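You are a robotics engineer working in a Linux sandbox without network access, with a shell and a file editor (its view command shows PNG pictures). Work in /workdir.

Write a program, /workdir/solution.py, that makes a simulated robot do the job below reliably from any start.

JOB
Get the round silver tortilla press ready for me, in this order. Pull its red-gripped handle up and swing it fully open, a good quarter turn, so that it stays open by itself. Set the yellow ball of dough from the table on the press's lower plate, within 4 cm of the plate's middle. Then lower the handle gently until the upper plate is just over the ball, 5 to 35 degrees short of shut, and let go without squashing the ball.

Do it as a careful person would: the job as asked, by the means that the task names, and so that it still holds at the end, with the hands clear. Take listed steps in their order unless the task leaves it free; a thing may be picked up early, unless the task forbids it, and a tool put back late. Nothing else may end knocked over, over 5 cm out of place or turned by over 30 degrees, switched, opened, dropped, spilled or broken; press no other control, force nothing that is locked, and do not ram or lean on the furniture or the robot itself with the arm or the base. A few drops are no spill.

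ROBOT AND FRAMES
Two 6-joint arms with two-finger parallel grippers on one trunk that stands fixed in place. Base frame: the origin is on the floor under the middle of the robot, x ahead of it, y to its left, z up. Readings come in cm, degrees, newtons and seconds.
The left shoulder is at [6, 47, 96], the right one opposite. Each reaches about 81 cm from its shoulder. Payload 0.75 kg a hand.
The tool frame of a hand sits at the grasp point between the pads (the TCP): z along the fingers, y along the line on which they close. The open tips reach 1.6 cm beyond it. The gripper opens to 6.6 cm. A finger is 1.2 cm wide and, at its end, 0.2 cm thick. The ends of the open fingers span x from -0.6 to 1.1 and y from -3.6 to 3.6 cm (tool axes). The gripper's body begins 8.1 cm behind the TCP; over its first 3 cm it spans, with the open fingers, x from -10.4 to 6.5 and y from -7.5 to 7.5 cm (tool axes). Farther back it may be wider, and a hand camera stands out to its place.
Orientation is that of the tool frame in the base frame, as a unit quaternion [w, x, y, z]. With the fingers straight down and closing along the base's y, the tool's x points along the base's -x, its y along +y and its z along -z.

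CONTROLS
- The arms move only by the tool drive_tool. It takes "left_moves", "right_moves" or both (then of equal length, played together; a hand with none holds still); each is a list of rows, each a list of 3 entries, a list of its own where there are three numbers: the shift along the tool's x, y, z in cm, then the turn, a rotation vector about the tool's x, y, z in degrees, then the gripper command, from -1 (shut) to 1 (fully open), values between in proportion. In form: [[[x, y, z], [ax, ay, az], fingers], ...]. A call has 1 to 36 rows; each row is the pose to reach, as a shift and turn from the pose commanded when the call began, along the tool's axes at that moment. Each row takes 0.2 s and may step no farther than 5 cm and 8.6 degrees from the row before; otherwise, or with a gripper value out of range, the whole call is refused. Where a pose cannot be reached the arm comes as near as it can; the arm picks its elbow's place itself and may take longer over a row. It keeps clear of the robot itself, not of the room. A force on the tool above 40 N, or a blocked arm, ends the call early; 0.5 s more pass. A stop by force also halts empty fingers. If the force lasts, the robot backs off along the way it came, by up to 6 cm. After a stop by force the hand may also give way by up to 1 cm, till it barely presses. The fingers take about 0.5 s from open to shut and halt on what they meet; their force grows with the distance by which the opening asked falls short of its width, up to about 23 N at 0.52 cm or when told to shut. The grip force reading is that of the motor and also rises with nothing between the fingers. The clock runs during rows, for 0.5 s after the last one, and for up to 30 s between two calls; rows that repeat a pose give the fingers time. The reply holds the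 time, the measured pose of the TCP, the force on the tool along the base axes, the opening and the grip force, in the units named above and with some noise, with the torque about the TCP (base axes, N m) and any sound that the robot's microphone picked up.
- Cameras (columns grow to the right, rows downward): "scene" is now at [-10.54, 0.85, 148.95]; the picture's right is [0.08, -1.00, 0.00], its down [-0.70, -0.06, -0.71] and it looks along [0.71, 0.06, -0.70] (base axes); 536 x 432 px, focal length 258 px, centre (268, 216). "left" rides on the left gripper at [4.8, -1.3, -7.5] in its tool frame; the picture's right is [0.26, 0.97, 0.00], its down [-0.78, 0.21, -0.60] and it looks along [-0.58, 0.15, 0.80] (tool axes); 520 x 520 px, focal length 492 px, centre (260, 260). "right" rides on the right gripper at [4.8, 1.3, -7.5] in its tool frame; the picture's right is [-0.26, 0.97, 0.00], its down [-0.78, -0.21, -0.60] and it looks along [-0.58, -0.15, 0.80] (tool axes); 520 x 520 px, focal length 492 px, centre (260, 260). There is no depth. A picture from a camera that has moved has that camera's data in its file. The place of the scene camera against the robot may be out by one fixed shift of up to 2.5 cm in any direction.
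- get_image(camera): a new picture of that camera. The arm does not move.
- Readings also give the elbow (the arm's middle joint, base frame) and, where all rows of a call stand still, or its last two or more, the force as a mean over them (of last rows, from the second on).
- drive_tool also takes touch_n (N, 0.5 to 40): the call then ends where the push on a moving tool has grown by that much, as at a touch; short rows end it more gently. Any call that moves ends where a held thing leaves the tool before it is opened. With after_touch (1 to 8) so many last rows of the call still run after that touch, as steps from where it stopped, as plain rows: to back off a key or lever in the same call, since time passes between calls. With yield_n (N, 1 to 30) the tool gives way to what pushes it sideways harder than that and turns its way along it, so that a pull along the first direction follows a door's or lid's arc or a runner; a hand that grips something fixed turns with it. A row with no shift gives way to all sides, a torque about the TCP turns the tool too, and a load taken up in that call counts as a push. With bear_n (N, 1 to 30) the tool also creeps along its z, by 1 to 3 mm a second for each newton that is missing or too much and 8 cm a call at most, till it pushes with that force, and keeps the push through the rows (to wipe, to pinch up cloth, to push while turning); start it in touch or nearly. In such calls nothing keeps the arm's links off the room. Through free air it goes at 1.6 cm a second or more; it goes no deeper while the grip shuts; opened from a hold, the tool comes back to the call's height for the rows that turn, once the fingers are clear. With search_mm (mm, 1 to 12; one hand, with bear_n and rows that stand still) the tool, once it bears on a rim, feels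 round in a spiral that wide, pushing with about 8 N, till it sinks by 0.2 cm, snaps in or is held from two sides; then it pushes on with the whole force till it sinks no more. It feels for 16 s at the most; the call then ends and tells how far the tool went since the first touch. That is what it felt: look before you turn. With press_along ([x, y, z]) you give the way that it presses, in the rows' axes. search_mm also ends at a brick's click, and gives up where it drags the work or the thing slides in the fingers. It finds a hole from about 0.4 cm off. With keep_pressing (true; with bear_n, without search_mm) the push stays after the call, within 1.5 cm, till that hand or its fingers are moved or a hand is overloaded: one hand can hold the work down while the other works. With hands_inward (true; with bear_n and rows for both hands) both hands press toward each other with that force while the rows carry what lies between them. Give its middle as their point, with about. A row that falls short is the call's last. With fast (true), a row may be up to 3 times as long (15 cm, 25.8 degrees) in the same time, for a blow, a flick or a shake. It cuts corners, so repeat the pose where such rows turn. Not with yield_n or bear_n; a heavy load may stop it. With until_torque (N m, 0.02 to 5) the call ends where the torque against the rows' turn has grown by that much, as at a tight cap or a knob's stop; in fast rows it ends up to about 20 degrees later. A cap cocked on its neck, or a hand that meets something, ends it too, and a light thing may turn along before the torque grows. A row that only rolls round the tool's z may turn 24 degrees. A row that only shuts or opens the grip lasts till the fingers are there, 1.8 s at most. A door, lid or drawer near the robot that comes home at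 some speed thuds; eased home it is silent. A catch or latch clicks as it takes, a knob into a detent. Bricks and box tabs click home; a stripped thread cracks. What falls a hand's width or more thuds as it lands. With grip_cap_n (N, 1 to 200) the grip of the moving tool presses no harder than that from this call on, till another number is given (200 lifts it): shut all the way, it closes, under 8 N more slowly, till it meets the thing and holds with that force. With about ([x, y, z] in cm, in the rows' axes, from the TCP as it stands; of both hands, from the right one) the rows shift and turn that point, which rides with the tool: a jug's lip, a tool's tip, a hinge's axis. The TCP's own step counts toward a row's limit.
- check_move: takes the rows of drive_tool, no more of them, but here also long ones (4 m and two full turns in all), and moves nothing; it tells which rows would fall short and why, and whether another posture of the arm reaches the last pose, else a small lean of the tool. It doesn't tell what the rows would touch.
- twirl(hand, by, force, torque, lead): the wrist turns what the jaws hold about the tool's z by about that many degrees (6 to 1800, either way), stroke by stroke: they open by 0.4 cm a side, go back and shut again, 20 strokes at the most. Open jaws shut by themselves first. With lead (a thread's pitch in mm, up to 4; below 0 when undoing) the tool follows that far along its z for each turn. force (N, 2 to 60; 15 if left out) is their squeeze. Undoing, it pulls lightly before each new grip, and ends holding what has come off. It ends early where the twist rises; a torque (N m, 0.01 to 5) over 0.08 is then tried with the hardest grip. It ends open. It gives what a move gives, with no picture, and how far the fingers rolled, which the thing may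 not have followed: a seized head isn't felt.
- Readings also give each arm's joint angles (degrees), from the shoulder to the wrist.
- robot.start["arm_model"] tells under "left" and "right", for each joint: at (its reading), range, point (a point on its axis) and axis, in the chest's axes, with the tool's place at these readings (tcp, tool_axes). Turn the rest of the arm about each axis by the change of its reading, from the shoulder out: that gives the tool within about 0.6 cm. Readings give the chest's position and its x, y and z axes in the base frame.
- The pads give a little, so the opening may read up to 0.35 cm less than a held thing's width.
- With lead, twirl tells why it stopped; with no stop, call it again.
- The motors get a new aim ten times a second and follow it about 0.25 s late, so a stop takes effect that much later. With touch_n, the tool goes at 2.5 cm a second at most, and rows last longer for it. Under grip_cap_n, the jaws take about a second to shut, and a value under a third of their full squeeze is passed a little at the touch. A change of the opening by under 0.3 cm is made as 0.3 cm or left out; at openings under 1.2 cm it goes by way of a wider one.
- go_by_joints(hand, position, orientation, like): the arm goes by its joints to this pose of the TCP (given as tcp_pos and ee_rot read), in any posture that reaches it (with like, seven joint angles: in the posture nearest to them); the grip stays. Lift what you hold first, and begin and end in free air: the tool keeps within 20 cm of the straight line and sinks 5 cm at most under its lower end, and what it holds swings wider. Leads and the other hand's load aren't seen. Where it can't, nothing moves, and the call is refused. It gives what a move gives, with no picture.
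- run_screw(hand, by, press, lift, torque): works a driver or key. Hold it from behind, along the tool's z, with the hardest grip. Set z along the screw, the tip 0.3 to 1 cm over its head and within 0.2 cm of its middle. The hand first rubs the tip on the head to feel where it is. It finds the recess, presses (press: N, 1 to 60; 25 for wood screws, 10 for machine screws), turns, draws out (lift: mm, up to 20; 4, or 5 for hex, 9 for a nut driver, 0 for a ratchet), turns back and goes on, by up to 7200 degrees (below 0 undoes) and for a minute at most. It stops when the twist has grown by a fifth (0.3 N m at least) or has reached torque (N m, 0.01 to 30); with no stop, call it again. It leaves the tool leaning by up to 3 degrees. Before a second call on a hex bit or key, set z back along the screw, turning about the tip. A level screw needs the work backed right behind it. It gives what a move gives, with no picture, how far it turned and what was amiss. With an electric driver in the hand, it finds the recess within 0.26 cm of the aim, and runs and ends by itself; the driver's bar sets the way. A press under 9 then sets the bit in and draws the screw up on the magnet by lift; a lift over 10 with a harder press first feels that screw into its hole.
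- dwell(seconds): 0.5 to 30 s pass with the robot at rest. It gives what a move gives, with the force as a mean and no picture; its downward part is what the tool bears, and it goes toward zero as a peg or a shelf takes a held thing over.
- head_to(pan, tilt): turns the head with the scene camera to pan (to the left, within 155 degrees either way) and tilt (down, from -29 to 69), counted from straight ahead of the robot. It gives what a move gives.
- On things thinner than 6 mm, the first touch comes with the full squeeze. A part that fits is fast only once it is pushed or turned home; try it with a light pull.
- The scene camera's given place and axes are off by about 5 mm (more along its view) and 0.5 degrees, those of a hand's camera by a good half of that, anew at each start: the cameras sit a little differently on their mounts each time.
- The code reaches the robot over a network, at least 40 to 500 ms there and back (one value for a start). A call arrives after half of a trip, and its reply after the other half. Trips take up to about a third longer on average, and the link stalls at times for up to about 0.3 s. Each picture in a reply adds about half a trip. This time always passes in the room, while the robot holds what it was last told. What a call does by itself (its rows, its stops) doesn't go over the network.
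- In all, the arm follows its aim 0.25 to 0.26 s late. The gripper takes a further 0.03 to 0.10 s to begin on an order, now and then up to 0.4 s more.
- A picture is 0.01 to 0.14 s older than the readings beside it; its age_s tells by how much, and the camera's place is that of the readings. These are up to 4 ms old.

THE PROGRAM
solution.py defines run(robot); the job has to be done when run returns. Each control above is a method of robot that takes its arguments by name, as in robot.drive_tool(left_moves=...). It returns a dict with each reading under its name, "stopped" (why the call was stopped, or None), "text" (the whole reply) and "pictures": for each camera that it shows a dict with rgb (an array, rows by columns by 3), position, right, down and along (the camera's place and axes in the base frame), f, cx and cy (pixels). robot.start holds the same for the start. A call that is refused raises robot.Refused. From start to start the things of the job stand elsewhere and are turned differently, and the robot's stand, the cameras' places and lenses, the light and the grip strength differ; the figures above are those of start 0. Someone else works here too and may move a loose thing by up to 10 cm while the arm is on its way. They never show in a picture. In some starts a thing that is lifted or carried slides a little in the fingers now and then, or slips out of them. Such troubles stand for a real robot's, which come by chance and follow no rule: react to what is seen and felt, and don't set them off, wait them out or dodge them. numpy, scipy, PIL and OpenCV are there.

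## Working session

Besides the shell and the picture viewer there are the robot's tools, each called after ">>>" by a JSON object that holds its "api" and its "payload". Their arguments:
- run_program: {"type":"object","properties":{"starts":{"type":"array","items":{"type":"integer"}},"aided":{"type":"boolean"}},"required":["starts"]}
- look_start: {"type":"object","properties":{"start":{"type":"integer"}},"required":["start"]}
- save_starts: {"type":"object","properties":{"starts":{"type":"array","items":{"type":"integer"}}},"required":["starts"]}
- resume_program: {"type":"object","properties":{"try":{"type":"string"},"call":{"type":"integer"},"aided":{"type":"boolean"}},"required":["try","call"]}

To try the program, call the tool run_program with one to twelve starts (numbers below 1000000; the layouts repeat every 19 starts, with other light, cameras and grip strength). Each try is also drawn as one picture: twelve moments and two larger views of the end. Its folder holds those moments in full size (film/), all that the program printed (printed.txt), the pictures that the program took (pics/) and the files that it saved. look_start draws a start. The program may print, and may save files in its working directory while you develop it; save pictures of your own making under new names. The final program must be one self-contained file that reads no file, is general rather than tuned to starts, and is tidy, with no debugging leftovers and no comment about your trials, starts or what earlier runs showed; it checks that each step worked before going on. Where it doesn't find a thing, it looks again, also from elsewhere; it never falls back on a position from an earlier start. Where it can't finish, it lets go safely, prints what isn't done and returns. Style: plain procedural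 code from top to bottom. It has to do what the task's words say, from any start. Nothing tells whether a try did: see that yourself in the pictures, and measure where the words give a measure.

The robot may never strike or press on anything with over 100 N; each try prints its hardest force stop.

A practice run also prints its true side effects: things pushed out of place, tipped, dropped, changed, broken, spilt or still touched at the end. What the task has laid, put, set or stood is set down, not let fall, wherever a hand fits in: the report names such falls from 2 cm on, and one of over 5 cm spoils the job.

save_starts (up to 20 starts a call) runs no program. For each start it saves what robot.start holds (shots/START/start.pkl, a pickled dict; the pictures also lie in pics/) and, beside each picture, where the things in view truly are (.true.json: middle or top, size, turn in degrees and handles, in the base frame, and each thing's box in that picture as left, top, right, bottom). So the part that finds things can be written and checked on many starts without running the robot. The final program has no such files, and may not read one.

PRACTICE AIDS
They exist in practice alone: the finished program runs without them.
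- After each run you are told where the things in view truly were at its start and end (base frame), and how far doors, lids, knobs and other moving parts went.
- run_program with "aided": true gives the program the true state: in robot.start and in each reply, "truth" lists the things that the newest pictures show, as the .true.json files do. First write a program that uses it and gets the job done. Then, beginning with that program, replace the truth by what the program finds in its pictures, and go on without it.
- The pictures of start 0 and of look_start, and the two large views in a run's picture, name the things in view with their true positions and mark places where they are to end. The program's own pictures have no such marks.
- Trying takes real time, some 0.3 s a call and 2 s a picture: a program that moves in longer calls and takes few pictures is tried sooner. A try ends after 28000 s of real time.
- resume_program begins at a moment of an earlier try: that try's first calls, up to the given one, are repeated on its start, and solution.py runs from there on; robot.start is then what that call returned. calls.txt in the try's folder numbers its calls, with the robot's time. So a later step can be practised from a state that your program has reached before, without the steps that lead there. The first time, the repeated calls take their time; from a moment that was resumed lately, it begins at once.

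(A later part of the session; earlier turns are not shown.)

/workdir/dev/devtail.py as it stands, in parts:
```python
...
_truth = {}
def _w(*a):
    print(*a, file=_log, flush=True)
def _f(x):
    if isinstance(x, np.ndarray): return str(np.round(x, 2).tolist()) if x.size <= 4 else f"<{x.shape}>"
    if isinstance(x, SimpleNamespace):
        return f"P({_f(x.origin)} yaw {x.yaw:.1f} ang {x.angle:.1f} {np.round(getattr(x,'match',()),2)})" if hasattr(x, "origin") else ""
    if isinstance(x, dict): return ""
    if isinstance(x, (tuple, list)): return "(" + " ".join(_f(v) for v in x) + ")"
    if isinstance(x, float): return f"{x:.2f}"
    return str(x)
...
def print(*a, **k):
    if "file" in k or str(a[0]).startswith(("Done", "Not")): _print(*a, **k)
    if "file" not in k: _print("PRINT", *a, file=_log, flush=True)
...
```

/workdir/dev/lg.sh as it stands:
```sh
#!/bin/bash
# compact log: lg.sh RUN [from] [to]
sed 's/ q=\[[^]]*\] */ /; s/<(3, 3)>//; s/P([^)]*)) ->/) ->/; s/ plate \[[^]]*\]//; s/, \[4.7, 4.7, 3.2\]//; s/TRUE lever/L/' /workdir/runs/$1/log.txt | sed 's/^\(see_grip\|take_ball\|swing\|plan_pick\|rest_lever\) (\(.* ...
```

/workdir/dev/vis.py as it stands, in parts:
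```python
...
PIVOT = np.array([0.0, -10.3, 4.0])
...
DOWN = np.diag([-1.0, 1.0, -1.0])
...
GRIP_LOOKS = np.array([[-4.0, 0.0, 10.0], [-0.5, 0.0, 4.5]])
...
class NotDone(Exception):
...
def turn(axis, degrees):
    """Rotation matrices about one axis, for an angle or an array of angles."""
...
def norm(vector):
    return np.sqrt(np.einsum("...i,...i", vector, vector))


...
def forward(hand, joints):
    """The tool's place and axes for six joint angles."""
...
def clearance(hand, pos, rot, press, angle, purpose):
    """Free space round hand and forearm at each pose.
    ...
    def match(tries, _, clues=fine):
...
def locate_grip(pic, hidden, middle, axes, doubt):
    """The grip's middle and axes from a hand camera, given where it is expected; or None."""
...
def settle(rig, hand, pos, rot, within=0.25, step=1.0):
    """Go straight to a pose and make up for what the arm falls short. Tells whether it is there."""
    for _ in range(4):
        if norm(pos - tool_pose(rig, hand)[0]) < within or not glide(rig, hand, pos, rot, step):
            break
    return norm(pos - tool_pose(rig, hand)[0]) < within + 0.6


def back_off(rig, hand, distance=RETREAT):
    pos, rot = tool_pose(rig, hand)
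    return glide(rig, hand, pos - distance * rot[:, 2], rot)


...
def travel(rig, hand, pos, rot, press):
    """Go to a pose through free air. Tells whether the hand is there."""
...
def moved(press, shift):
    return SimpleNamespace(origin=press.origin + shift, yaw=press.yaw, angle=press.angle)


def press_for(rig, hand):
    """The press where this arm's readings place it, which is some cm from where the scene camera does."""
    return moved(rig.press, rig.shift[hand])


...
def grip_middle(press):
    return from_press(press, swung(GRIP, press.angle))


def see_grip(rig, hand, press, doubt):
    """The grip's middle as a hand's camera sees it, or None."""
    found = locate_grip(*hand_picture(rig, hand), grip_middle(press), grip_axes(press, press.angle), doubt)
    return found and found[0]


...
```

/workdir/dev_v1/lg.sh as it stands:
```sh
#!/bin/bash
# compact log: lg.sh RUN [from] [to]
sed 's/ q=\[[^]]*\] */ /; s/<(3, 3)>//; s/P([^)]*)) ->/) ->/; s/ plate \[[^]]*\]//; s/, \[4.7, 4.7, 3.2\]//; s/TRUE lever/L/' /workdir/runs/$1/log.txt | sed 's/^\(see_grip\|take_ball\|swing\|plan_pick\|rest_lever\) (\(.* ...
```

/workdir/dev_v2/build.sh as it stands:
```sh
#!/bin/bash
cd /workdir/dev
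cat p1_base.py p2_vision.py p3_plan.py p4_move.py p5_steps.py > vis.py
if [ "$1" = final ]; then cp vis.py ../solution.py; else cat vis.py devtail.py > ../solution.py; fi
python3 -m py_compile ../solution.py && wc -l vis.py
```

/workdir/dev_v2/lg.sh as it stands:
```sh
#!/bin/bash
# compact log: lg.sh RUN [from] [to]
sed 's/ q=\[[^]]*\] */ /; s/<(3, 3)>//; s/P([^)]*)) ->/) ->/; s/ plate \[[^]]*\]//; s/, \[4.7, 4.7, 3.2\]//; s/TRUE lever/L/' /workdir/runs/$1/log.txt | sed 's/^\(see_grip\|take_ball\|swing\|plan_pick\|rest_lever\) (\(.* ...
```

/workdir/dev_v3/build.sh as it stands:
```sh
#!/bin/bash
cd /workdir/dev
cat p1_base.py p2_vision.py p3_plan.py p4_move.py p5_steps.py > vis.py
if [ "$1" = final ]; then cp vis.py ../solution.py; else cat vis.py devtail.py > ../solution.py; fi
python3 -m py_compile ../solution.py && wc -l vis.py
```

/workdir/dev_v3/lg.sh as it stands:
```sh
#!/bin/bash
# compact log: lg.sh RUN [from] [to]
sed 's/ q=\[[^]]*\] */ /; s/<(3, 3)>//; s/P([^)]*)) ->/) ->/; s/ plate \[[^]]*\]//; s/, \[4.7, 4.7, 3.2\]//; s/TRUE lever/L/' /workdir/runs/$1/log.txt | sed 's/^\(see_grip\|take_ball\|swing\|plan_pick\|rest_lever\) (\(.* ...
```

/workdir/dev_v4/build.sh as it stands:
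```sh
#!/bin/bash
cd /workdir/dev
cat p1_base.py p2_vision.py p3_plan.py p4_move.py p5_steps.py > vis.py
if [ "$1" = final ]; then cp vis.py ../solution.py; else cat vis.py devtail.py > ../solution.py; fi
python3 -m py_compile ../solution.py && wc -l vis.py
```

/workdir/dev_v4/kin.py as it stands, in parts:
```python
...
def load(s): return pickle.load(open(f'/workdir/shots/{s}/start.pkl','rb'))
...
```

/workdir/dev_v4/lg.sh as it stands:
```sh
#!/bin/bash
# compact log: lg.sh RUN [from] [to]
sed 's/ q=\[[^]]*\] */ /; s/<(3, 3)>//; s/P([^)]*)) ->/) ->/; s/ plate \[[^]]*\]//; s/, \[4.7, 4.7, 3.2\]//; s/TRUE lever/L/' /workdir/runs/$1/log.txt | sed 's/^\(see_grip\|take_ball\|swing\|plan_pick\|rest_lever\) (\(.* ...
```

```bash
cd /workdir/dev; python3 summ.py '022*' '023*'; for r in ../runs/023*; do echo $r; grep -B1 -A3 "left the tool" $r/log.txt | cut -c1-140; grep "pic .*ball (" $r/log.txt | tail -1 | sed 's/.*plate/plate/'; done
```

```text
022_start1020 A0 A84 A105 A105 b(8,-31) set A105 b(0,1) A84 b(1,1) A14 | last [0.7 1.2] Fmax 28
022_start26 A0 A84 A104 A104 b(4,-27) take_ball- A104 b(-2,-33) set A104 b(-0,1) A84 b(-0,1) A13 | last [-0.1  1.3] Fmax 30
022_start28 A0 A79 A104 A104 b(-4,-35) set A105 b(-1,0) A86 b(-1,1) A16 | last [-0.8  0.8] Fmax 30
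022_start31 A0 A84 A105 A105 b(5,-29) SLIP SLIP set A105 b(3,-28) set A105 b(1,1) A85 b(1,1) see_grip- A14 | last [0.7 1.2] Fmax 30
023_start1002 A0 A83 A104 A104 noball noball b(4,-19) search take_ball- A105 b(10,-24) set A104 b(-0,2) A83 b(-0,2) A12 | last [-0.4  1.9] Fmax 24
023_start1019 A0 A83 A105 A105 b(4,-29) take_ball- A105 b(-2,-37) set A105 b(4,-31) set A105 b(0,0) A81 b(0,0) A16 | last [0.3 0.1] Fmax 25
023_start18 A0 A83 A105 A105 b(-5,-22) set A105 b(0,1) A83 b(1,1) A16 | last [0.6 1. ] Fmax 28
023_start19 A0 A84 A105 A106 noball b(5,-36) search take_ball- A107 noball b(4,-36) search SLIP set A93 noball noball noball noball noball b(1,-21) search set A92 noball b(-1,1) search A13 | last [-0.6  1. ] Fmax 27
023_start2 A0 A83 A106 A106 b(-4,-22) take_ball- A106 b(-9,-26) set A106 b(0,0) A84 b(0,1) A15 | last [0.3 0.6] Fmax 29
023_start22 A0 A83 A103 A103 noball noball b(10,-19) search set A103 b(2,-32) set A104 b(-0,-0) A84 b(-0,0) A15 | last [-0.1  0.4] Fmax 30
../runs/023_start1002
plate [38.0, 0.0, 78.8] ball ([37.6, 1.6, 80.4], [4.7, 4.7, 3.2], 0)
../runs/023_start1019
plate [33.0, 0.0, 78.8] ball ([33.2, 0.4, 80.3], [4.7, 4.7, 3.2], 0)
../runs/023_start18
plate [43.0, -5.0, 78.8] ball ([43.4, -4.1, 80.4], [4.7, 4.7, 3.2], 0)
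../runs/023_start19
take_ball ( P([45.91, 0.73, 76.51] yaw -0.3 ang 107.0 []) [48.66, -34.31, 78.11] <(3, 3)> 5.50) -> [0.33, -0.02, 0.59]
   #57 t=148.3 right n=22 p=[38.62, -16.86, 80.65] F=[-1.5, -3.7, 0.5] w=1.44 g=0.0 q=[59.1, 27.9, 0.0, 119.3, -82.9, 39.2, 132.6] stopped i
   #58 dwell {'seconds': 0.5}
ball_in_hand () -> None
ball_in_hand () -> None
plate [43.0, 0.0, 78.8] ball ([42.5, 2.1, 80.4], [4.7, 4.7, 3.2], 0)
../runs/023_start2
plate [38.0, 0.0, 78.8] ball ([38.0, 0.3, 80.3], [4.7, 4.7, 3.2], 0)
../runs/023_start22
plate [33.0, 0.0, 78.8] ball ([33.0, 0.1, 80.4], [4.7, 4.7, 3.2], 0)
```

```bash
cd /workdir/dev; ./lg.sh 023_start19 88 175 200 | grep -v "^settle\|^travel"
```

```text
   #45 t=115.4 right n=9 p=[33.67, -30.94, 107.57] F=[0.8, -0.7, 4.1] w=6.59 g=0.1 
   #46 pic right | L (105.0, [43.0, -10.3, 80.0], [43.0, -20.3, 104.6]) ball ([50.5, -34.7, 77.6], 0)
find_ball (P([45.91, 0.73, 76.51] yaw -0.3 ang 107.0 []) <(520, 520)>) -> [48.66, -34.31, 78.11]
search_ball () -> [2.94, -35.03, 1.6]
plan_pick ( [48.66, -34.31, 78.11] [45.91, 0.73, 80.91]) -> (-0.66 )
   #47 t=125.2 right n=16 p=[36.86, -33.92, 84.09] F=[0.5, 3.3, 5.6] w=6.59 g=0.0 
   #48 pic right | L (105.0, [43.0, -10.3, 80.0], [43.0, -20.3, 104.6]) ball ([50.5, -34.7, 77.6], 0)
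see_ball ( [48.66, -34.31, 78.11] 5.50) -> [52.49, -35.46, 79.13]
   #49 t=129.8 right n=12 p=[47.34, -35.47, 81.98] F=[-10.3, -3.2, 4.9] w=6.59 g=0.1 
   #50 t=130.7 right n=1 p=[47.84, -35.54, 82.15] F=[-9.6, -2.7, 4.4] w=6.59 g=0.0 
   #51 pic right | L (105.0, [43.0, -10.3, 80.0], [43.0, -20.3, 104.6]) ball ([50.5, -34.7, 77.6], 0)
see_ball ( [52.49, -35.46, 79.13] 1.80) -> [52.38, -35.65, 78.5]
   #52 t=133.3 right n=4 p=[50.92, -35.62, 80.45] F=[-10.8, -2.0, 6.1] w=6.59 g=0.1 
   #53 pic right | L (105.0, [43.0, -10.3, 80.0], [43.0, -20.3, 104.6]) ball ([50.5, -34.7, 77.6], 0)
see_ball ( [52.38, -35.65, 78.5] 1.40) -> [52.43, -35.56, 78.32]
   #54 t=136.8 right n=2 p=[52.01, -35.41, 79.01] F=[-9.7, -2.4, 6.5] w=6.59 g=0.1 
   #55 t=141.0 right n=10 p=[52.17, -35.52, 79.01] F=[-6.2, -2.3, 6.4] w=4.45 g=3.7 
   #56 pic right | L (105.0, [43.0, -10.3, 80.0], [43.0, -20.3, 104.6]) ball ([50.6, -34.7, 77.6], 0)
see_ball ( [52.53, -35.52, 78.24] 1.00) -> [52.36, -35.54, 78.36]
ball_in_hand () -> [0.33, -0.02, 0.59]
take_ball (  [48.66, -34.31, 78.11]  5.50) -> [0.33, -0.02, 0.59]
   #57 t=148.3 right n=22 p=[38.62, -16.86, 80.65] F=[-1.5, -3.7, 0.5] w=1.44 g=0.0 stopped in row 16 (right hand): the held thing left the tool; the commanded pose is now the measured one ['stopped i
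   #58 dwell {'seconds': 0.5}
ball_in_hand () -> None
ball_in_hand () -> None
   #59 t=151.0 right n=4 p=[35.8, -16.83, 82.61] F=[7.3, 10.6, -9.4] w=0.0 g=2.9 
   #60 t=153.1 right n=5 p=[35.69, -16.96, 82.67] F=[3.3, 8.5, -10.0] w=6.59 g=0.1 
   #61 t=155.2 right n=7 p=[30.83, -16.8, 87.68] F=[6.1, 11.3, -8.7] w=6.59 g=0.0 
set_ball_down ( [38.85, -16.84, 78.36] ) -> None
   #62 t=159.2 right n=16 p=[28.83, -45.01, 110.54] F=[-9.3, -0.5, -8.2] w=6.59 g=0.1 
   #63 pic scene | L (91.9, [43.0, -10.3, 80.0], [43.0, -14.4, 106.2]) ball ([41.7, -19.7, 77.6], 0)
find_press () -> P([43.55, 1.92, 76.0] yaw -0.3 ang 93.0 [])
find_ball () -> None
   #64 t=163.7 right n=13 p=[22.05, -17.19, 107.36] F=[-6.4, -12.0, -5.1] w=6.59 g=0.1 
   #65 pic right | L (91.9, [43.0, -10.3, 80.0], [43.0, -14.4, 106.2]) ball ([41.7, -19.7, 77.6], 0)
find_ball (P([45.31, 0.68, 76.51] yaw -0.3 ang 93.0 []) <(520, 520)>) -> None
   #66 t=165.9 right n=5 p=[27.84, -15.89, 105.26] F=[-3.6, -3.9, 2.3] w=6.59 g=0.1 
   #67 pic right | L (91.9, [43.0, -10.3, 80.0], [43.0, -14.4, 106.2]) ball ([41.7, -19.7, 77.6], 0)
locate_press () -> P([39.82, -0.27, 76.0] yaw -0.3 ang 93.0 [])
find_ball (P([39.82, -0.27, 76.0] yaw -0.3 ang 93.0 []) <(520, 520)>) -> None
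   #68 t=168.7 right n=6 p=[22.19, -7.31, 107.51] F=[-6.5, -16.0, -9.6] w=6.59 g=0.2 
   #69 pic right | L (91.9, [43.0, -10.3, 80.0], [43.0, -14.4, 106.2]) ball ([41.7, -19.7, 77.6], 0)
locate_press () -> P([41.13, 1.21, 76.0] yaw -0.3 ang 93.0 [])
find_ball (P([41.13, 1.21, 76.0] yaw -0.3 ang 93.0 []) <(520, 520)>) -> None
   #70 t=172.7 right n=12 p=[22.19, -30.68, 107.14] F=[7.4, 8.4, 7.3] w=6.59 g=0.0 
   #71 pic right | L (91.9, [43.0, -10.3, 80.0], [43.0, -14.4, 106.2]) ball ([41.7, -19.7, 77.6], 0)
find_ball (P([45.31, 0.68, 76.51] yaw -0.3 ang 93.0 []) <(520, 520)>) -> None
   #72 t=176.8 right n=14 p=[27.91, -3.73, 105.0] F=[-7.4, -18.5, -6.6] w=6.59 g=0.1 
   #73 pic right | L (91.9, [43.0, -10.3, 80.0], [43.0, -14.4, 106.2]) ball ([41.7, -19.7, 77.6], 0)
locate_press () -> P([42.33, -0.51, 76.0] yaw -0.3 ang 93.0 [])
find_ball (P([42.33, -0.51, 76.0] yaw -0.3 ang 93.0 []) <(520, 520)>) -> [43.29, -21.67, 77.6]
search_ball () -> [1.07, -21.15, 1.6]
plan_pick ( [46.27, -20.48, 78.11] [45.31, 0.68, 80.91]) -> (-0.46 )
   #74 t=188.1 right n=22 p=[37.03, -23.47, 85.98] F=[3.4, 10.3, -11.5] w=6.59 g=0.1 
   #75 t=189.9 right n=5 p=[34.62, -23.46, 83.27] F=[4.1, 9.9, -11.2] w=6.59 g=0.0 
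   #76 pic right | L (91.9, [43.0, -10.3, 80.0], [43.0, -14.4, 106.2]) ball ([41.7, -19.7, 77.6], 0)
see_ball ( [46.27, -20.48, 78.11] 3.80) -> [43.69, -20.51, 78.64]
   #77 t=193.6 right n=6 p=[39.08, -21.8, 82.33] F=[-8.9, -6.4, 6.2] w=6.59 g=0.1 
   #78 t=194.6 right n=1 p=[39.3, -21.78, 81.78] F=[-5.4, -8.0, 5.2] w=6.59 g=0.0 
   #79 pic right | L (91.9, [43.0, -10.3, 80.0], [43.0, -14.4, 106.2]) ball ([41.7, -19.7, 77.6], 0)
see_ball ( [43.69, -20.51, 78.64] 1.80) -> [43.75, -20.47, 78.43]
   #80 t=197.6 right n=4 p=[42.22, -20.67, 80.4] F=[-7.7, -5.3, 5.8] w=6.59 g=0.1 
   #81 pic right | L (91.9, [43.0, -10.3, 80.0], [43.0, -14.4, 106.2]) ball ([41.7, -19.7, 77.6], 0)
see_ball ( [43.75, -20.47, 78.43] 1.40) -> [43.75, -20.45, 78.33]
   #82 t=200.4 right n=2 p=[43.38, -20.51, 79.23] F=[-8.5, -6.0, 6.1] w=6.59 g=0.0 
   #83 t=204.5 right n=10 p=[43.56, -20.46, 79.14] F=[-3.8, -3.6, 5.5] w=4.45 g=5.1 
   #84 pic right | L (91.9, [43.0, -10.3, 80.0], [43.0, -14.4, 106.2]) ball ([41.8, -19.7, 77.6], 0)
see_ball ( [43.91, -20.36, 78.37] 1.00) -> None
ball_in_hand () -> [0.3, 0.0, 0.8]
take_ball (  [46.27, -20.48, 78.11]  3.80) -> [0.3, 0.0, 0.8]
   #85 t=211.6 right n=22 p=[41.79, 0.57, 83.82] F=[-9.1, -20.5, 2.4] w=4.45 g=4.7 
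   #86 t=212.5 right n=1 p=[42.81, 1.03, 83.84] F=[-9.6, -22.0, 3.2] w=4.45 g=4.7 
   #87 pic right | L (91.9, [43.0, -10.3, 80.0], [43.0, -14.4, 106.2]) ball ([42.1, 2.4, 82.9], 4)
```

```bash
cd /workdir/dev; cat >> devtail.py <<'E'
_CAL = True
_load_press = load_press
def load_press(rig):
    if _CAL:
        press = press_for(rig, "right"); rot = turn("z", -10) @ turn("y", -38) @ DOWN
        travel(rig, "right", grip_middle(press) - rot @ GRIP_LOOKS[0], rot, press)
        a = see_grip(rig, "right", press, 3.0); b = None
        true = np.array(_truth["tortilla press lever"]["handles"][0])
        if a is not None:
            settle(rig, "right", a - rot @ [-1, 0, 6], rot, 0.5)
            b = see_grip(rig, "right", moved(press, a - grip_middle(press)), 1.0)
            back_off(rig, "right")
        _w("CAL old", _f(grip_middle(press) - true), "far", a is not None and _f(a - true), "near", b is not None and _f(b - true))
    _load_press(rig)
    if _CAL: raise KeyboardInterrupt
_run2 = run
def run(robot):
    try: _run2(robot)
    except KeyboardInterrupt: pass
E
./build.sh
```

```text
1219 vis.py
```

>>> {"api": "run_program", "payload": {"starts": [19,9,12,4,26,1010,1014,1017], "aided": true}}

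```text
start 19: the program ran to its end; ended at 117 s after 54 calls; force stops 0; side effects: none; picture: runs/024_start19/film.png
truly, at the start (base frame, cm): tortilla press lever middle [43.0, 1.6, 80.6], turned to -0.0 degrees (shut 0.0, open 105.0); masa ball middle [50.5, -34.7, 77.6], turned 137.0 degrees; tortilla press plate top [43.0, 0.0, 78.8], turned -180.0 degrees; tortilla press middle [43.0, -0.2, 79.5], turned -180.0 degrees
truly, at the end (base frame, cm): tortilla press lever middle [43.0, -13.9, 91.4], turned to 105.0 degrees (shut 0.0, open 105.0); masa ball middle [50.5, -34.7, 77.6], turned 137.0 degrees; tortilla press plate top [43.0, 0.0, 78.8], turned 180.0 degrees
truly, parts that move: tortilla press lever turns from 0 (shut) to 105 (open) degrees: -0 at the start, -0 to 105 on the way, 105 at the end
Not done: set the ball on the plate, lower the handle. Reason: the ball is out of reach.

start 9: the program ran to its end; ended at 187 s after 88 calls; force stops 0; side effects: none; picture: runs/024_start9/film.png
truly, at the start (base frame, cm): tortilla press lever middle [48.0, -3.4, 80.6], turned to -0.0 degrees (shut 0.0, open 105.0); masa ball middle [43.6, -39.2, 77.6], turned -28.0 degrees; tortilla press plate top [48.0, -5.0, 78.8], turned 180.0 degrees
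truly, at the end (base frame, cm): tortilla press lever middle [48.0, -18.9, 91.4], turned to 105.0 degrees (shut 0.0, open 105.0); masa ball middle [47.8, -4.8, 80.4], turned -63.0 degrees; tortilla press plate top [48.0, -5.0, 78.8], turned 180.0 degrees
truly, parts that move: tortilla press lever turns from 0 (shut) to 105 (open) degrees: -0 at the start, -0 to 105 on the way, 105 at the end

start 12: the program ran to its end; ended at 147 s after 66 calls; force stops 0; side effects: none; picture: runs/024_start12/film.png
truly, at the start (base frame, cm): tortilla press lever middle [33.0, 1.6, 80.6], turned to -0.0 degrees (shut 0.0, open 105.0); masa ball middle [37.4, -28.6, 77.6], turned 148.0 degrees; tortilla press plate top [33.0, 0.0, 78.8], turned 180.0 degrees; tortilla press middle [33.0, -0.2, 79.5], turned 180.0 degrees; dried corn canister middle [52.0, -63.5, 81.5], turned -90.0 degrees; spoon middle [53.0, -49.0, 76.4], turned -180.0 degrees; orange half middle [54.0, 18.5, 78.9], turned 90.0 degrees
truly, at the end (base frame, cm): tortilla press lever middle [33.0, -13.9, 91.4], turned to 105.0 degrees (shut 0.0, open 105.0); masa ball middle [33.3, 0.8, 80.4], turned 163.0 degrees; tortilla press plate top [33.0, 0.0, 78.8], turned -180.0 degrees; spoon middle [53.0, -49.0, 76.4], turned -180.0 degrees; plantain chunk middle [55.7, 46.6, 78.7], turned 90.0 degrees; dried corn canister middle [52.0, -63.5, 81.5], turned -90.0 degrees; plantain chunk middle [58.0, 50.7, 78.7], turned 90.0 degrees; orange half middle [54.0, 27.5, 78.9], turned 90.0 degrees; side plate middle [58.0, 48.0, 76.6], turned 90.0 degrees; plantain chunk middle [60.4, 46.7, 78.7], turned 90.0 degrees
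truly, parts that move: tortilla press lever turns from 0 (shut) to 105 (open) degrees: -0 at the start, -0 to 105 on the way, 105 at the end

start 4: the program ran to its end; ended at 178 s after 79 calls; force stops 0; side effects: none; picture: runs/024_start4/film.png
truly, at the start (base frame, cm): tortilla press lever middle [38.0, -3.4, 80.6], turned to -0.0 degrees (shut 0.0, open 105.0); masa ball middle [41.5, -38.4, 77.6], turned -75.0 degrees; tortilla press plate top [38.0, -5.0, 78.8], turned 180.0 degrees; tortilla press middle [38.0, -5.2, 79.5], turned 180.0 degrees
truly, at the end (base frame, cm): tortilla press lever middle [38.0, -18.9, 91.4], turned to 105.0 degrees (shut 0.0, open 105.0); masa ball middle [38.3, -4.6, 80.4], turned -42.0 degrees; tortilla press plate top [38.0, -5.0, 78.8], turned -180.0 degrees; spoon middle [58.0, -54.0, 76.4], turned -180.0 degrees
truly, parts that move: tortilla press lever turns from 0 (shut) to 105 (open) degrees: -0 at the start, -0 to 105 on the way, 105 at the end

start 26: the program ran to its end; ended at 147 s after 63 calls; force stops 0; side effects: none; picture: runs/024_start26/film.png
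truly, at the start (base frame, cm): tortilla press lever middle [38.0, 6.6, 80.6], turned to -0.0 degrees (shut 0.0, open 105.0); masa ball middle [41.9, -21.6, 77.6], turned 24.0 degrees; tortilla press plate top [38.0, 5.0, 78.8], turned 180.0 degrees; tortilla press middle [38.0, 4.8, 79.5], turned 180.0 degrees
truly, at the end (base frame, cm): tortilla press lever middle [38.0, -8.9, 91.4], turned to 105.0 degrees (shut 0.0, open 105.0); masa ball middle [37.9, 6.0, 80.4], turned 36.0 degrees; tortilla press plate top [38.0, 5.0, 78.8], turned -180.0 degrees; dried corn canister middle [57.0, -58.5, 81.5], turned -90.0 degrees; spoon middle [58.0, -44.0, 76.4], turned -180.0 degrees
truly, parts that move: tortilla press lever turns from 0 (shut) to 105 (open) degrees: -0 at the start, -0 to 105 on the way, 105 at the end

start 1010: the program ran to its end; ended at 275 s after 127 calls; force stops 0; side effects: none; picture: runs/024_start1010/film.png
truly, at the start (base frame, cm): tortilla press lever middle [33.0, 1.6, 80.6], turned to -0.0 degrees (shut 0.0, open 105.0); masa ball middle [41.1, -18.2, 77.6], turned 54.0 degrees; tortilla press plate top [33.0, 0.0, 78.8], turned 180.0 degrees; tortilla press middle [33.0, -0.2, 79.5], turned 180.0 degrees; dried corn canister middle [52.0, -63.5, 81.5], turned -90.0 degrees; spoon middle [53.0, -49.0, 76.4], turned -180.0 degrees
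truly, at the end (base frame, cm): tortilla press lever middle [33.0, -13.9, 91.4], turned to 105.0 degrees (shut 0.0, open 105.0); masa ball middle [33.2, 0.6, 80.4], turned 62.0 degrees; tortilla press plate top [33.0, 0.0, 78.8], turned 180.0 degrees; spoon middle [53.0, -49.0, 76.4], turned -180.0 degrees; plantain chunk middle [55.7, 46.6, 78.7], turned 90.0 degrees; dried corn canister middle [52.0, -63.5, 81.5], turned -90.0 degrees; plantain chunk middle [58.0, 50.7, 78.7], turned 90.0 degrees; orange half middle [54.0, 27.5, 78.9], turned 90.0 degrees; side plate middle [58.0, 48.0, 76.6], turned 90.0 degrees; plantain chunk middle [60.4, 46.7, 78.7], turned 90.0 degrees; side plate middle [57.0, -34.0, 76.6], turned 90.0 degrees
truly, parts that move: tortilla press lever turns from 0 (shut) to 105 (open) degrees: -0 at the start, -0 to 105 on the way, 105 at the end

start 1014: the program ran to its end; ended at 158 s after 64 calls; force stops 0; side effects: none; picture: runs/024_start1014/film.png
truly, at the start (base frame, cm): tortilla press lever middle [38.0, 6.6, 80.6], turned to -0.0 degrees (shut 0.0, open 105.0); masa ball middle [41.9, -21.6, 77.6], turned 24.0 degrees; tortilla press plate top [38.0, 5.0, 78.8], turned 180.0 degrees; tortilla press middle [38.0, 4.8, 79.5], turned 180.0 degrees
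truly, at the end (base frame, cm): tortilla press lever middle [38.0, -8.9, 91.4], turned to 105.0 degrees (shut 0.0, open 105.0); masa ball middle [38.1, 5.7, 80.4], turned 34.0 degrees; tortilla press plate top [38.0, 5.0, 78.8], turned -180.0 degrees; dried corn canister middle [57.0, -58.5, 81.5], turned -90.0 degrees; spoon middle [58.0, -44.0, 76.4], turned -180.0 degrees
truly, parts that move: tortilla press lever turns from 0 (shut) to 105 (open) degrees: -0 at the start, -0 to 105 on the way, 105 at the end

start 1017: the program ran to its end; ended at 149 s after 71 calls; force stops 0; side effects: none; picture: runs/024_start1017/film.png
truly, at the start (base frame, cm): tortilla press lever middle [43.0, 6.6, 80.6], turned to -0.0 degrees (shut 0.0, open 105.0); masa ball middle [46.3, -23.8, 77.6], turned -22.0 degrees; tortilla press plate top [43.0, 5.0, 78.8], turned 180.0 degrees; tortilla press middle [43.0, 4.8, 79.5], turned 180.0 degrees
truly, at the end (base frame, cm): tortilla press lever middle [43.0, -8.9, 91.4], turned to 105.0 degrees (shut 0.0, open 105.0); masa ball middle [43.0, 5.3, 80.4], turned -17.0 degrees; tortilla press plate top [43.1, 5.0, 78.8], turned 180.0 degrees
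truly, parts that move: tortilla press lever turns from 0 (shut) to 105 (open) degrees: -0 at the start, -0 to 105 on the way, 105 at the end
```

```bash
cd /workdir/dev; python3 summ.py '024*'; cat > t_cal.py <<'E'
import re,glob,sys,numpy as np
for f in sorted(sum((glob.glob(f'../runs/{g}/log.txt') for g in sys.argv[1:]),[])):
    L=open(f).read().split('\n');true=None;errs=[];cal='';lev=[]
    for l in L:
        if l.startswith('CAL'): cal=l;lev=[]
        m=re.search(r'TRUE lever \(([-\d.]+)',l)
        if m and (not lev or lev[-1]!=m[1]): lev.append(m[1])
        m=re.search(r'pic right.*ball \((\[[^]]*\])',l)
        if m: true=np.array(eval(m[1]))
        m=re.match(r'see_ball .*-> (\[.*\])',l)
        if m and true is not None: err=np.array(eval(m[1]))-true
        if l.startswith('ball_in_hand') and 'None' not in l: errs.append(err)
    print(f[8:-8],cal,'| pick',errs and errs[-3].round(1),'plate',errs and errs[-1].round(1),lev[:6])
E
python3 t_cal.py '024*'; ./lg.sh 024_start19 62 120 200 | grep -v "^settle\|^travel"
```

```text
024_start1010 A0 A84 A104 A104 noball noball b(6,-16) search set A104 b(3,-33) take_ball- A104 b(-6,-33) set A104 b(3,-31) set A104 b(0,1) | last [0.4 0.6] Fmax 27
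024_start1014 A0 A85 A105 A105 b(4,-27) set A105 b(0,0) | last [0.3 0.4] Fmax 30
024_start1017 A0 A83 A104 A104 b(3,-29) set A105 b(-0,0) | last [-0.1  0.1] Fmax 28
024_start12 A0 A83 A105 A106 b(4,-29) set A106 b(0,1) | last [0.5 0.7] Fmax 25
024_start19 A0 A83 A107 A107 b(20,18) A107 A107 b(20,18) REACH | last [19.8 18. ] Fmax 27
024_start26 A0 A84 A104 A105 b(4,-27) set A104 b(-0,1) | last [-0.   0.9] Fmax 29
024_start4 A0 A83 A105 A104 b(4,-34) take_ball- A104 b(7,-38) set A104 b(0,0) | last [0.4 0.2] Fmax 29
024_start9 A0 A84 A104 A104 b(-4,-35) SLIP set A104 b(-7,-28) set A104 b(-0,-0) | last [-0.5 -0.2] Fmax 25
024_start1010 CAL old [1.0, 0.58, -1.58] far [1.18, -0.36, -1.39] near [0.86, -0.21, -1.1] | pick [-0.2 -0.6 -0.2] plate [-0.  -0.5 -0.5] ['105.0']
024_start1014 CAL old [-0.17, 2.68, -0.9] far [1.65, 0.25, -0.03] near [1.14, 0.42, -0.15] | pick [-0.1  0.7 -0. ] plate [-0.   0.4  0. ] ['105.0']
024_start1017 CAL old [0.02, 2.32, 1.38] far [1.76, 0.87, 0.24] near [1.13, 0.61, 0.12] | pick [-1.   1.4 -0.1] plate [-0.8  1.3  0.9] ['105.0']
024_start12 CAL old [1.92, -1.35, -0.84] far [1.63, -1.21, -1.57] near [1.28, -1.03, -1.0] | pick [ 0.8 -1.   0. ] plate [ 0.8 -1.  -0.1] ['105.0']
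024_start19 CAL old [2.96, -1.41, 0.0] far [2.27, -1.89, -1.61] near [1.5, -1.33, -1.05] | pick [] plate [] ['105.0']
024_start26 CAL old [-0.36, 2.37, -0.59] far [1.79, 0.32, -0.06] near [1.31, 0.43, -0.24] | pick [-0.1  0.7 -0.1] plate [-0.   0.5 -0.1] ['105.0']
024_start4 CAL old [-0.32, 1.35, -0.59] far [1.29, 0.85, -0.62] near [0.7, 0.54, -0.35] | pick [-0.1  0.4 -0. ] plate [-0.6  0.7 -0.1] ['105.0']
024_start9 CAL old [0.49, 0.49, -1.75] far [0.86, 0.46, -1.4] near [0.66, 0.17, -1.11] | pick [-0.6 -0.6 -0.4] plate [-0.1 -0.3 -0.7] ['105.0']
   #33 t=78.7 right n=6 p=[46.06, -20.12, 105.33] F=[0.4, -0.5, -9.6] w=6.59 g=0.2 
   #34 t=80.9 right n=7 p=[39.84, -22.39, 104.53] F=[10.5, 8.3, -7.3] w=6.59 g=0.1 
   #35 t=86.0 right n=22 p=[32.78, -46.61, 104.69] F=[1.9, 1.4, -8.7] w=6.59 g=0.0 
   #36 t=89.1 right n=11 p=[28.89, -45.1, 110.42] F=[-9.8, 1.2, -9.3] w=6.59 g=0.0 
   #37 pic scene | L (105.0, [43.0, -10.3, 80.0], [43.0, -20.3, 104.6]) ball ([50.5, -34.7, 77.6], 0)
find_press () -> P([43.82, 1.98, 76.0] yaw -0.7 ang 106.7 [])
   #38 t=93.2 right n=12 p=[35.98, -20.64, 110.87] F=[-5.9, -10.5, -4.4] w=6.59 g=0.1 
   #39 pic right | L (105.0, [43.0, -10.3, 80.0], [43.0, -20.3, 104.6]) ball ([50.5, -34.7, 77.6], 0)
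see_grip ( right  3.00) -> [45.41, -22.15, 102.91]
   #40 t=95.7 right n=7 p=[41.04, -20.81, 107.61] F=[-0.6, 2.2, 6.3] w=6.59 g=0.1 
   #41 t=96.7 right n=1 p=[41.08, -21.21, 106.95] F=[0.0, 1.9, 5.5] w=6.59 g=0.1 
   #42 pic right | L (105.0, [43.0, -10.3, 80.0], [43.0, -20.3, 104.6]) ball ([50.5, -34.7, 77.6], 0)
see_grip ( right  1.00) -> [44.51, -21.67, 103.58]
   #43 t=99.2 right n=7 p=[37.17, -20.49, 110.7] F=[1.8, 0.9, -7.8] w=6.59 g=0.0 
CAL old [2.34, -1.31, 0.05] far [2.41, -1.85, -1.69] near [1.51, -1.37, -1.02]
   #44 t=102.4 right n=12 p=[28.9, -44.86, 110.3] F=[-0.1, 0.6, -6.2] w=6.59 g=0.0 
   #45 pic scene | L (105.0, [43.0, -10.3, 80.0], [43.0, -20.3, 104.6]) ball ([50.5, -34.7, 77.6], 0)
find_press () -> P([44.31, 2.01, 76.0] yaw -0.7 ang 106.9 [])
find_ball () -> [64.11, 20.21, 77.6]
plan_pick ( [65.89, 17.63, 78.01] [46.09, -0.57, 80.81]) -> (-inf None)
plan_pick ( [65.89, 17.63, 78.01] [48.71, -31.61, 78.01]) -> (-inf None)
   #46 pic scene | L (105.0, [43.0, -10.3, 80.0], [43.0, -20.3, 104.6]) ball ([50.5, -34.7, 77.6], 0)
find_press () -> P([44.44, 2.0, 76.0] yaw -0.7 ang 107.0 [])
   #47 t=107.7 right n=12 p=[36.47, -20.43, 110.83] F=[-6.9, -11.2, -6.0] w=6.59 g=0.1 
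   #48 pic right | L (105.0, [43.0, -10.3, 80.0], [43.0, -20.3, 104.6]) ball ([50.5, -34.7, 77.6], 0)
see_grip ( right  3.00) -> [45.27, -22.19, 102.99]
   #49 t=110.0 right n=6 p=[40.9, -21.0, 107.69] F=[-0.4, 2.6, 6.1] w=6.59 g=0.0 
   #50 t=110.9 right n=1 p=[40.92, -21.41, 107.11] F=[0.4, 2.7, 6.4] w=6.59 g=0.1 
   #51 pic right | L (105.0, [43.0, -10.3, 80.0], [43.0, -20.3, 104.6]) ball ([50.5, -34.7, 77.6], 0)
see_grip ( right  1.00) -> [44.5, -21.63, 103.55]
   #52 t=113.6 right n=8 p=[37.07, -20.78, 110.69] F=[2.1, 1.2, -8.4] w=6.59 g=0.0 
CAL old [2.96, -1.41, 0.0] far [2.27, -1.89, -1.61] near [1.5, -1.33, -1.05]
   #53 t=116.8 right n=12 p=[29.03, -45.07, 110.05] F=[1.1, 0.9, -7.5] w=6.59 g=0.0 
   #54 pic scene | L (105.0, [43.0, -10.3, 80.0], [43.0, -20.3, 104.6]) ball ([50.5, -34.7, 77.6], 0)
find_press () -> P([44.44, 2.0, 76.0] yaw -0.7 ang 106.9 [])
find_ball () -> [64.24, 20.0, 77.6]
plan_pick ( [66.02, 17.42, 78.01] [46.22, -0.58, 80.81]) -> (-inf None)
plan_pick ( [66.02, 17.42, 78.01] [48.84, -31.62, 78.01]) -> (-inf None)
PRINT Not done: set the ball on the plate, lower the handle. Reason: the ball is out of reach.
```

```bash
cd /workdir/dev; F=""; for r in 19 12 26 1017; do F="$F $(ls ../runs/024_start$r/locate_grip_0[3-5]*.pkl | tail -2)"; done; python3 pk.py 4 390 $F; echo $F; cat t_grip.py | head -30
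```

```text
../runs/024_start19/locate_grip_048.pkl ../runs/024_start19/locate_grip_051.pkl ../runs/024_start12/locate_grip_037.pkl ../runs/024_start12/locate_grip_039.pkl ../runs/024_start26/locate_grip_038.pkl ../runs/024_start26/locate_grip_040.pkl ../runs/024_start1017/locate_grip_039.pkl ../runs/024_start1017/locate_grip_042.pkl
import sys,pickle,glob,cv2,numpy as np
import vis
from vis import *
ims=[]
o_fit=vis.fit_outline
def fit(pic,points,shape,start,doubt):
    v,s=o_fit(pic,points,shape,start,doubt); fit.last=(points,v-start,s,shape(v)); return v,s
vis.fit_outline=fit
for f in sorted(glob.glob('/workdir/runs/0*/locate_grip_*.pkl')):
    name,a,r,T=pickle.load(open(f,'rb'))
    fit.last=None
    try: r2=vis.locate_grip(*a)
    except Exception as e: continue
    if r2 is None:
        print(f.split('/')[-2:], fit.last and (len(fit.last[0]),fit.last[1].round(1),round(fit.last[2],2)))
        im=np.ascontiguousarray(a[0]['rgb']).copy()
        if fit.last:
            cv2.polylines(im,[cv2.convexHull(np.round(project(a[0],fit.last[3])).astype(np.int32))],True,(0,255,0),1)
            for u in fit.last[0].astype(int): cv2.circle(im,tuple(u),2,(0,128,255),-1)
        ims.append(cv2.resize(im,(300,300)))
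ims=ims[:16]
while len(ims)%4: ims.append(ims[0]*0)
cv2.imwrite('/tmp/m.png',np.vstack([np.hstack(ims[i:i+4]) for i in range(0,len(ims),4)])[:,:,::-1])
```

View /tmp/m.png

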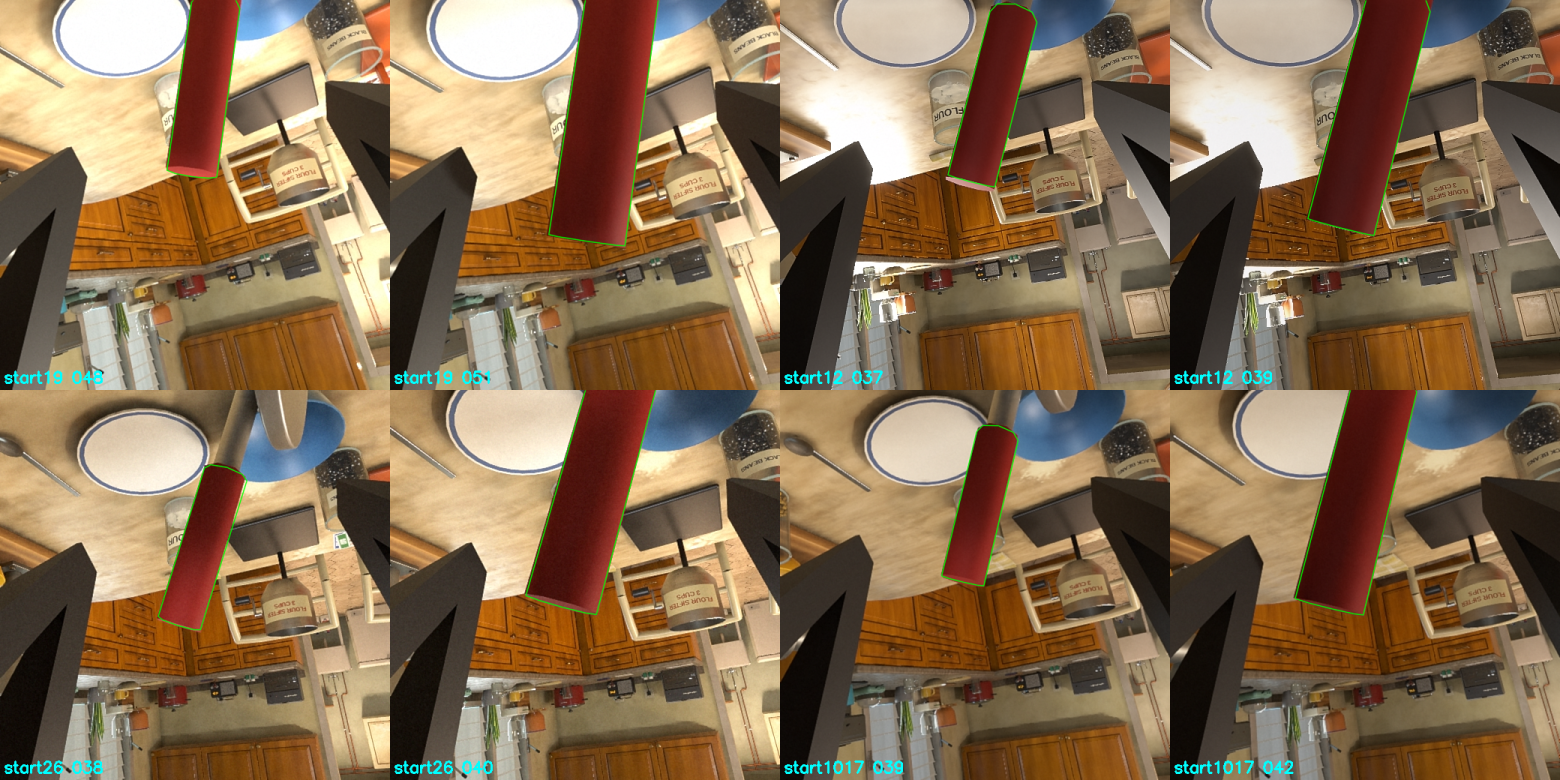

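```bash
cd /workdir/dev; cat > t_rad.py <<'E'
import glob,pickle,vis,numpy as np
from vis import *
pairs=[]
for d in sorted(glob.glob('../runs/02[34]*')):
    fs=sorted(glob.glob(d+'/locate_grip_*.pkl'));A=[pickle.load(open(f,'rb')) for f in fs]
    for a,b in zip(A,A[1:]):
        if a[1][4]==3 and b[1][4]==1 and a[2] is not None and b[2] is not None and a[1][0]['along']@b[1][0]['along']>.995: pairs.append((a,b))
print(len(pairs))
for R in (1.28,1.22,1.16):
    vis.GRIP_RADIUS=R;out=[]
    for a,b in pairs:
        ra=vis.locate_grip(*a[1]);
        if ra is None: continue
        rb=vis.locate_grip(b[1][0],b[1][1],ra[0],b[1][3],1.0)
        if rb is None: continue
        s=ra[0]-a[1][0]['position'];d=norm(s)
        out.append([(ra[0]-rb[0])@s/d,d,norm(rb[0]-b[1][0]['position']),abs(a[1][0]['position'][2]-114)<3.5 and s[2]/d<-.5,(rb[0]-b[2][0])@s/d])
    o=np.array(out)
    for k in (0,1): m=o[:,3]==k;print(R,k,m.sum(),'far-near %.2f +- %.2f'%(o[m,0].mean(),o[m,0].std()),'dist',o[m,1:3].mean(0).round(1),'near change %.2f'%o[m,4].mean())
E
python3 t_rad.py
```

```text
48
1.28 0 36 far-near 0.54 +- 0.31 dist [19.7 12.3] near change 0.00
1.28 1 12 far-near 0.42 +- 0.42 dist [19.3 12.3] near change -0.00
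1.22 0 35 far-near 0.41 +- 0.37 dist [19.1 11.8] near change -0.51
1.22 1 13 far-near 0.35 +- 0.44 dist [18.7 11.8] near change -0.59
1.16 0 35 far-near 0.28 +- 0.50 dist [18.4 11.2] near change -1.05
1.16 1 13 far-near 0.28 +- 0.42 dist [18.  11.2] near change -1.25
```

```bash
cd /workdir/dev; cat > t_true.py <<'E'
import re,glob,sys,numpy as np
from vis import *
for f in sorted(sum((glob.glob(f'../runs/{g}/log.txt') for g in sys.argv[1:]),[])):
    L=open(f).read().split('\n');lev=None;poses=[];true=None;srch=False;out=[]
    for l in L:
        m=re.search(r'TRUE lever \(([-\d.]+), (\[[^]]*\])',l)
        if m: lev=float(m[1]);O=np.array(eval(m[2]))-PIVOT
        m=re.search(r'pic right.*ball \((\[[^]]*\])',l)
        if m: true=np.array(eval(m[1]))
        m=re.match(r'see_ball .*-> (\[.*\])',l)
        if m and true is not None: err=np.array(eval(m[1]))-true
        if l.startswith('search_ball'): srch=True
        m=re.match(r'plan_pick \(P\((\[[^]]*\]).*?\) (\[[^]]*\])',l)
        if m: poses=[];rel=np.array(eval(m[2]))-eval(m[1])
        if l.startswith('travel'): poses=poses[-1:]
        m=re.search(r' right n=\d+ p=(\[[^]]*\]).* q=(\[[^]]*\])',l)
        if m:
            q=np.array(eval(m[2]))[[0,1,3,4,5,6]];poses.append((np.array(eval(m[1])),forward('right',q)[1]))
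        if l.startswith('take_ball'):
            if not l.endswith('None') and lev:
                press=SimpleNamespace(origin=O,yaw=0.,angle=lev)
                c=[float(clearance('right',p-err,r,press,lev,'ball')) for p,r in poses]
                out.append('%s rel %s err %s min %.1f'%('SEARCH' if srch else 'scene',(true-O)[:2].round(0),(rel-(true-O))[:2].round(1),min(c)))
            srch=False
    for o in out:
        if 'SEARCH' in o or float(o.split()[-1])<1.6: print(f[8:-8],o)
E
python3 t_true.py '01[2-5]*' '02[2-4]*'
```

```text
012_start19 SEARCH rel [ 10. -25.] err [-1.5 -0.9] min 2.8
012_start19 SEARCH rel [  7. -26.] err [-0.6 -1.1] min 2.6
012_start19 SEARCH rel [  6. -27.] err [-0.3 -1. ] min 2.7
012_start3 SEARCH rel [  8. -18.] err [-1.   0.6] min 3.5
012_start3 SEARCH rel [  2. -39.] err [-1.3  0.5] min 3.8
013_start14 SEARCH rel [  6. -18.] err [ 1.8 -0.6] min 2.2
013_start19 SEARCH rel [  8. -35.] err [-4.4 -0.5] min 3.7
014_start19 SEARCH rel [  8. -35.] err [ 0.3 -0.6] min 2.5
014_start3 SEARCH rel [  8. -18.] err [-1.2  0.5] min 1.9
014_start9 SEARCH rel [-10. -18.] err [2.2 0.2] min 1.6
022_start1020 scene rel [  8. -30.] err [-0.1 -0.9] min 1.4
023_start19 SEARCH rel [  8. -35.] err [-4.9 -0.3] min 2.7
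023_start19 SEARCH rel [ -1. -20.] err [ 2.2 -1.5] min 2.8
023_start22 SEARCH rel [  8. -18.] err [0.2 0.6] min 2.4
024_start1010 SEARCH rel [  8. -18.] err [0.1 1.1] min 2.8
```

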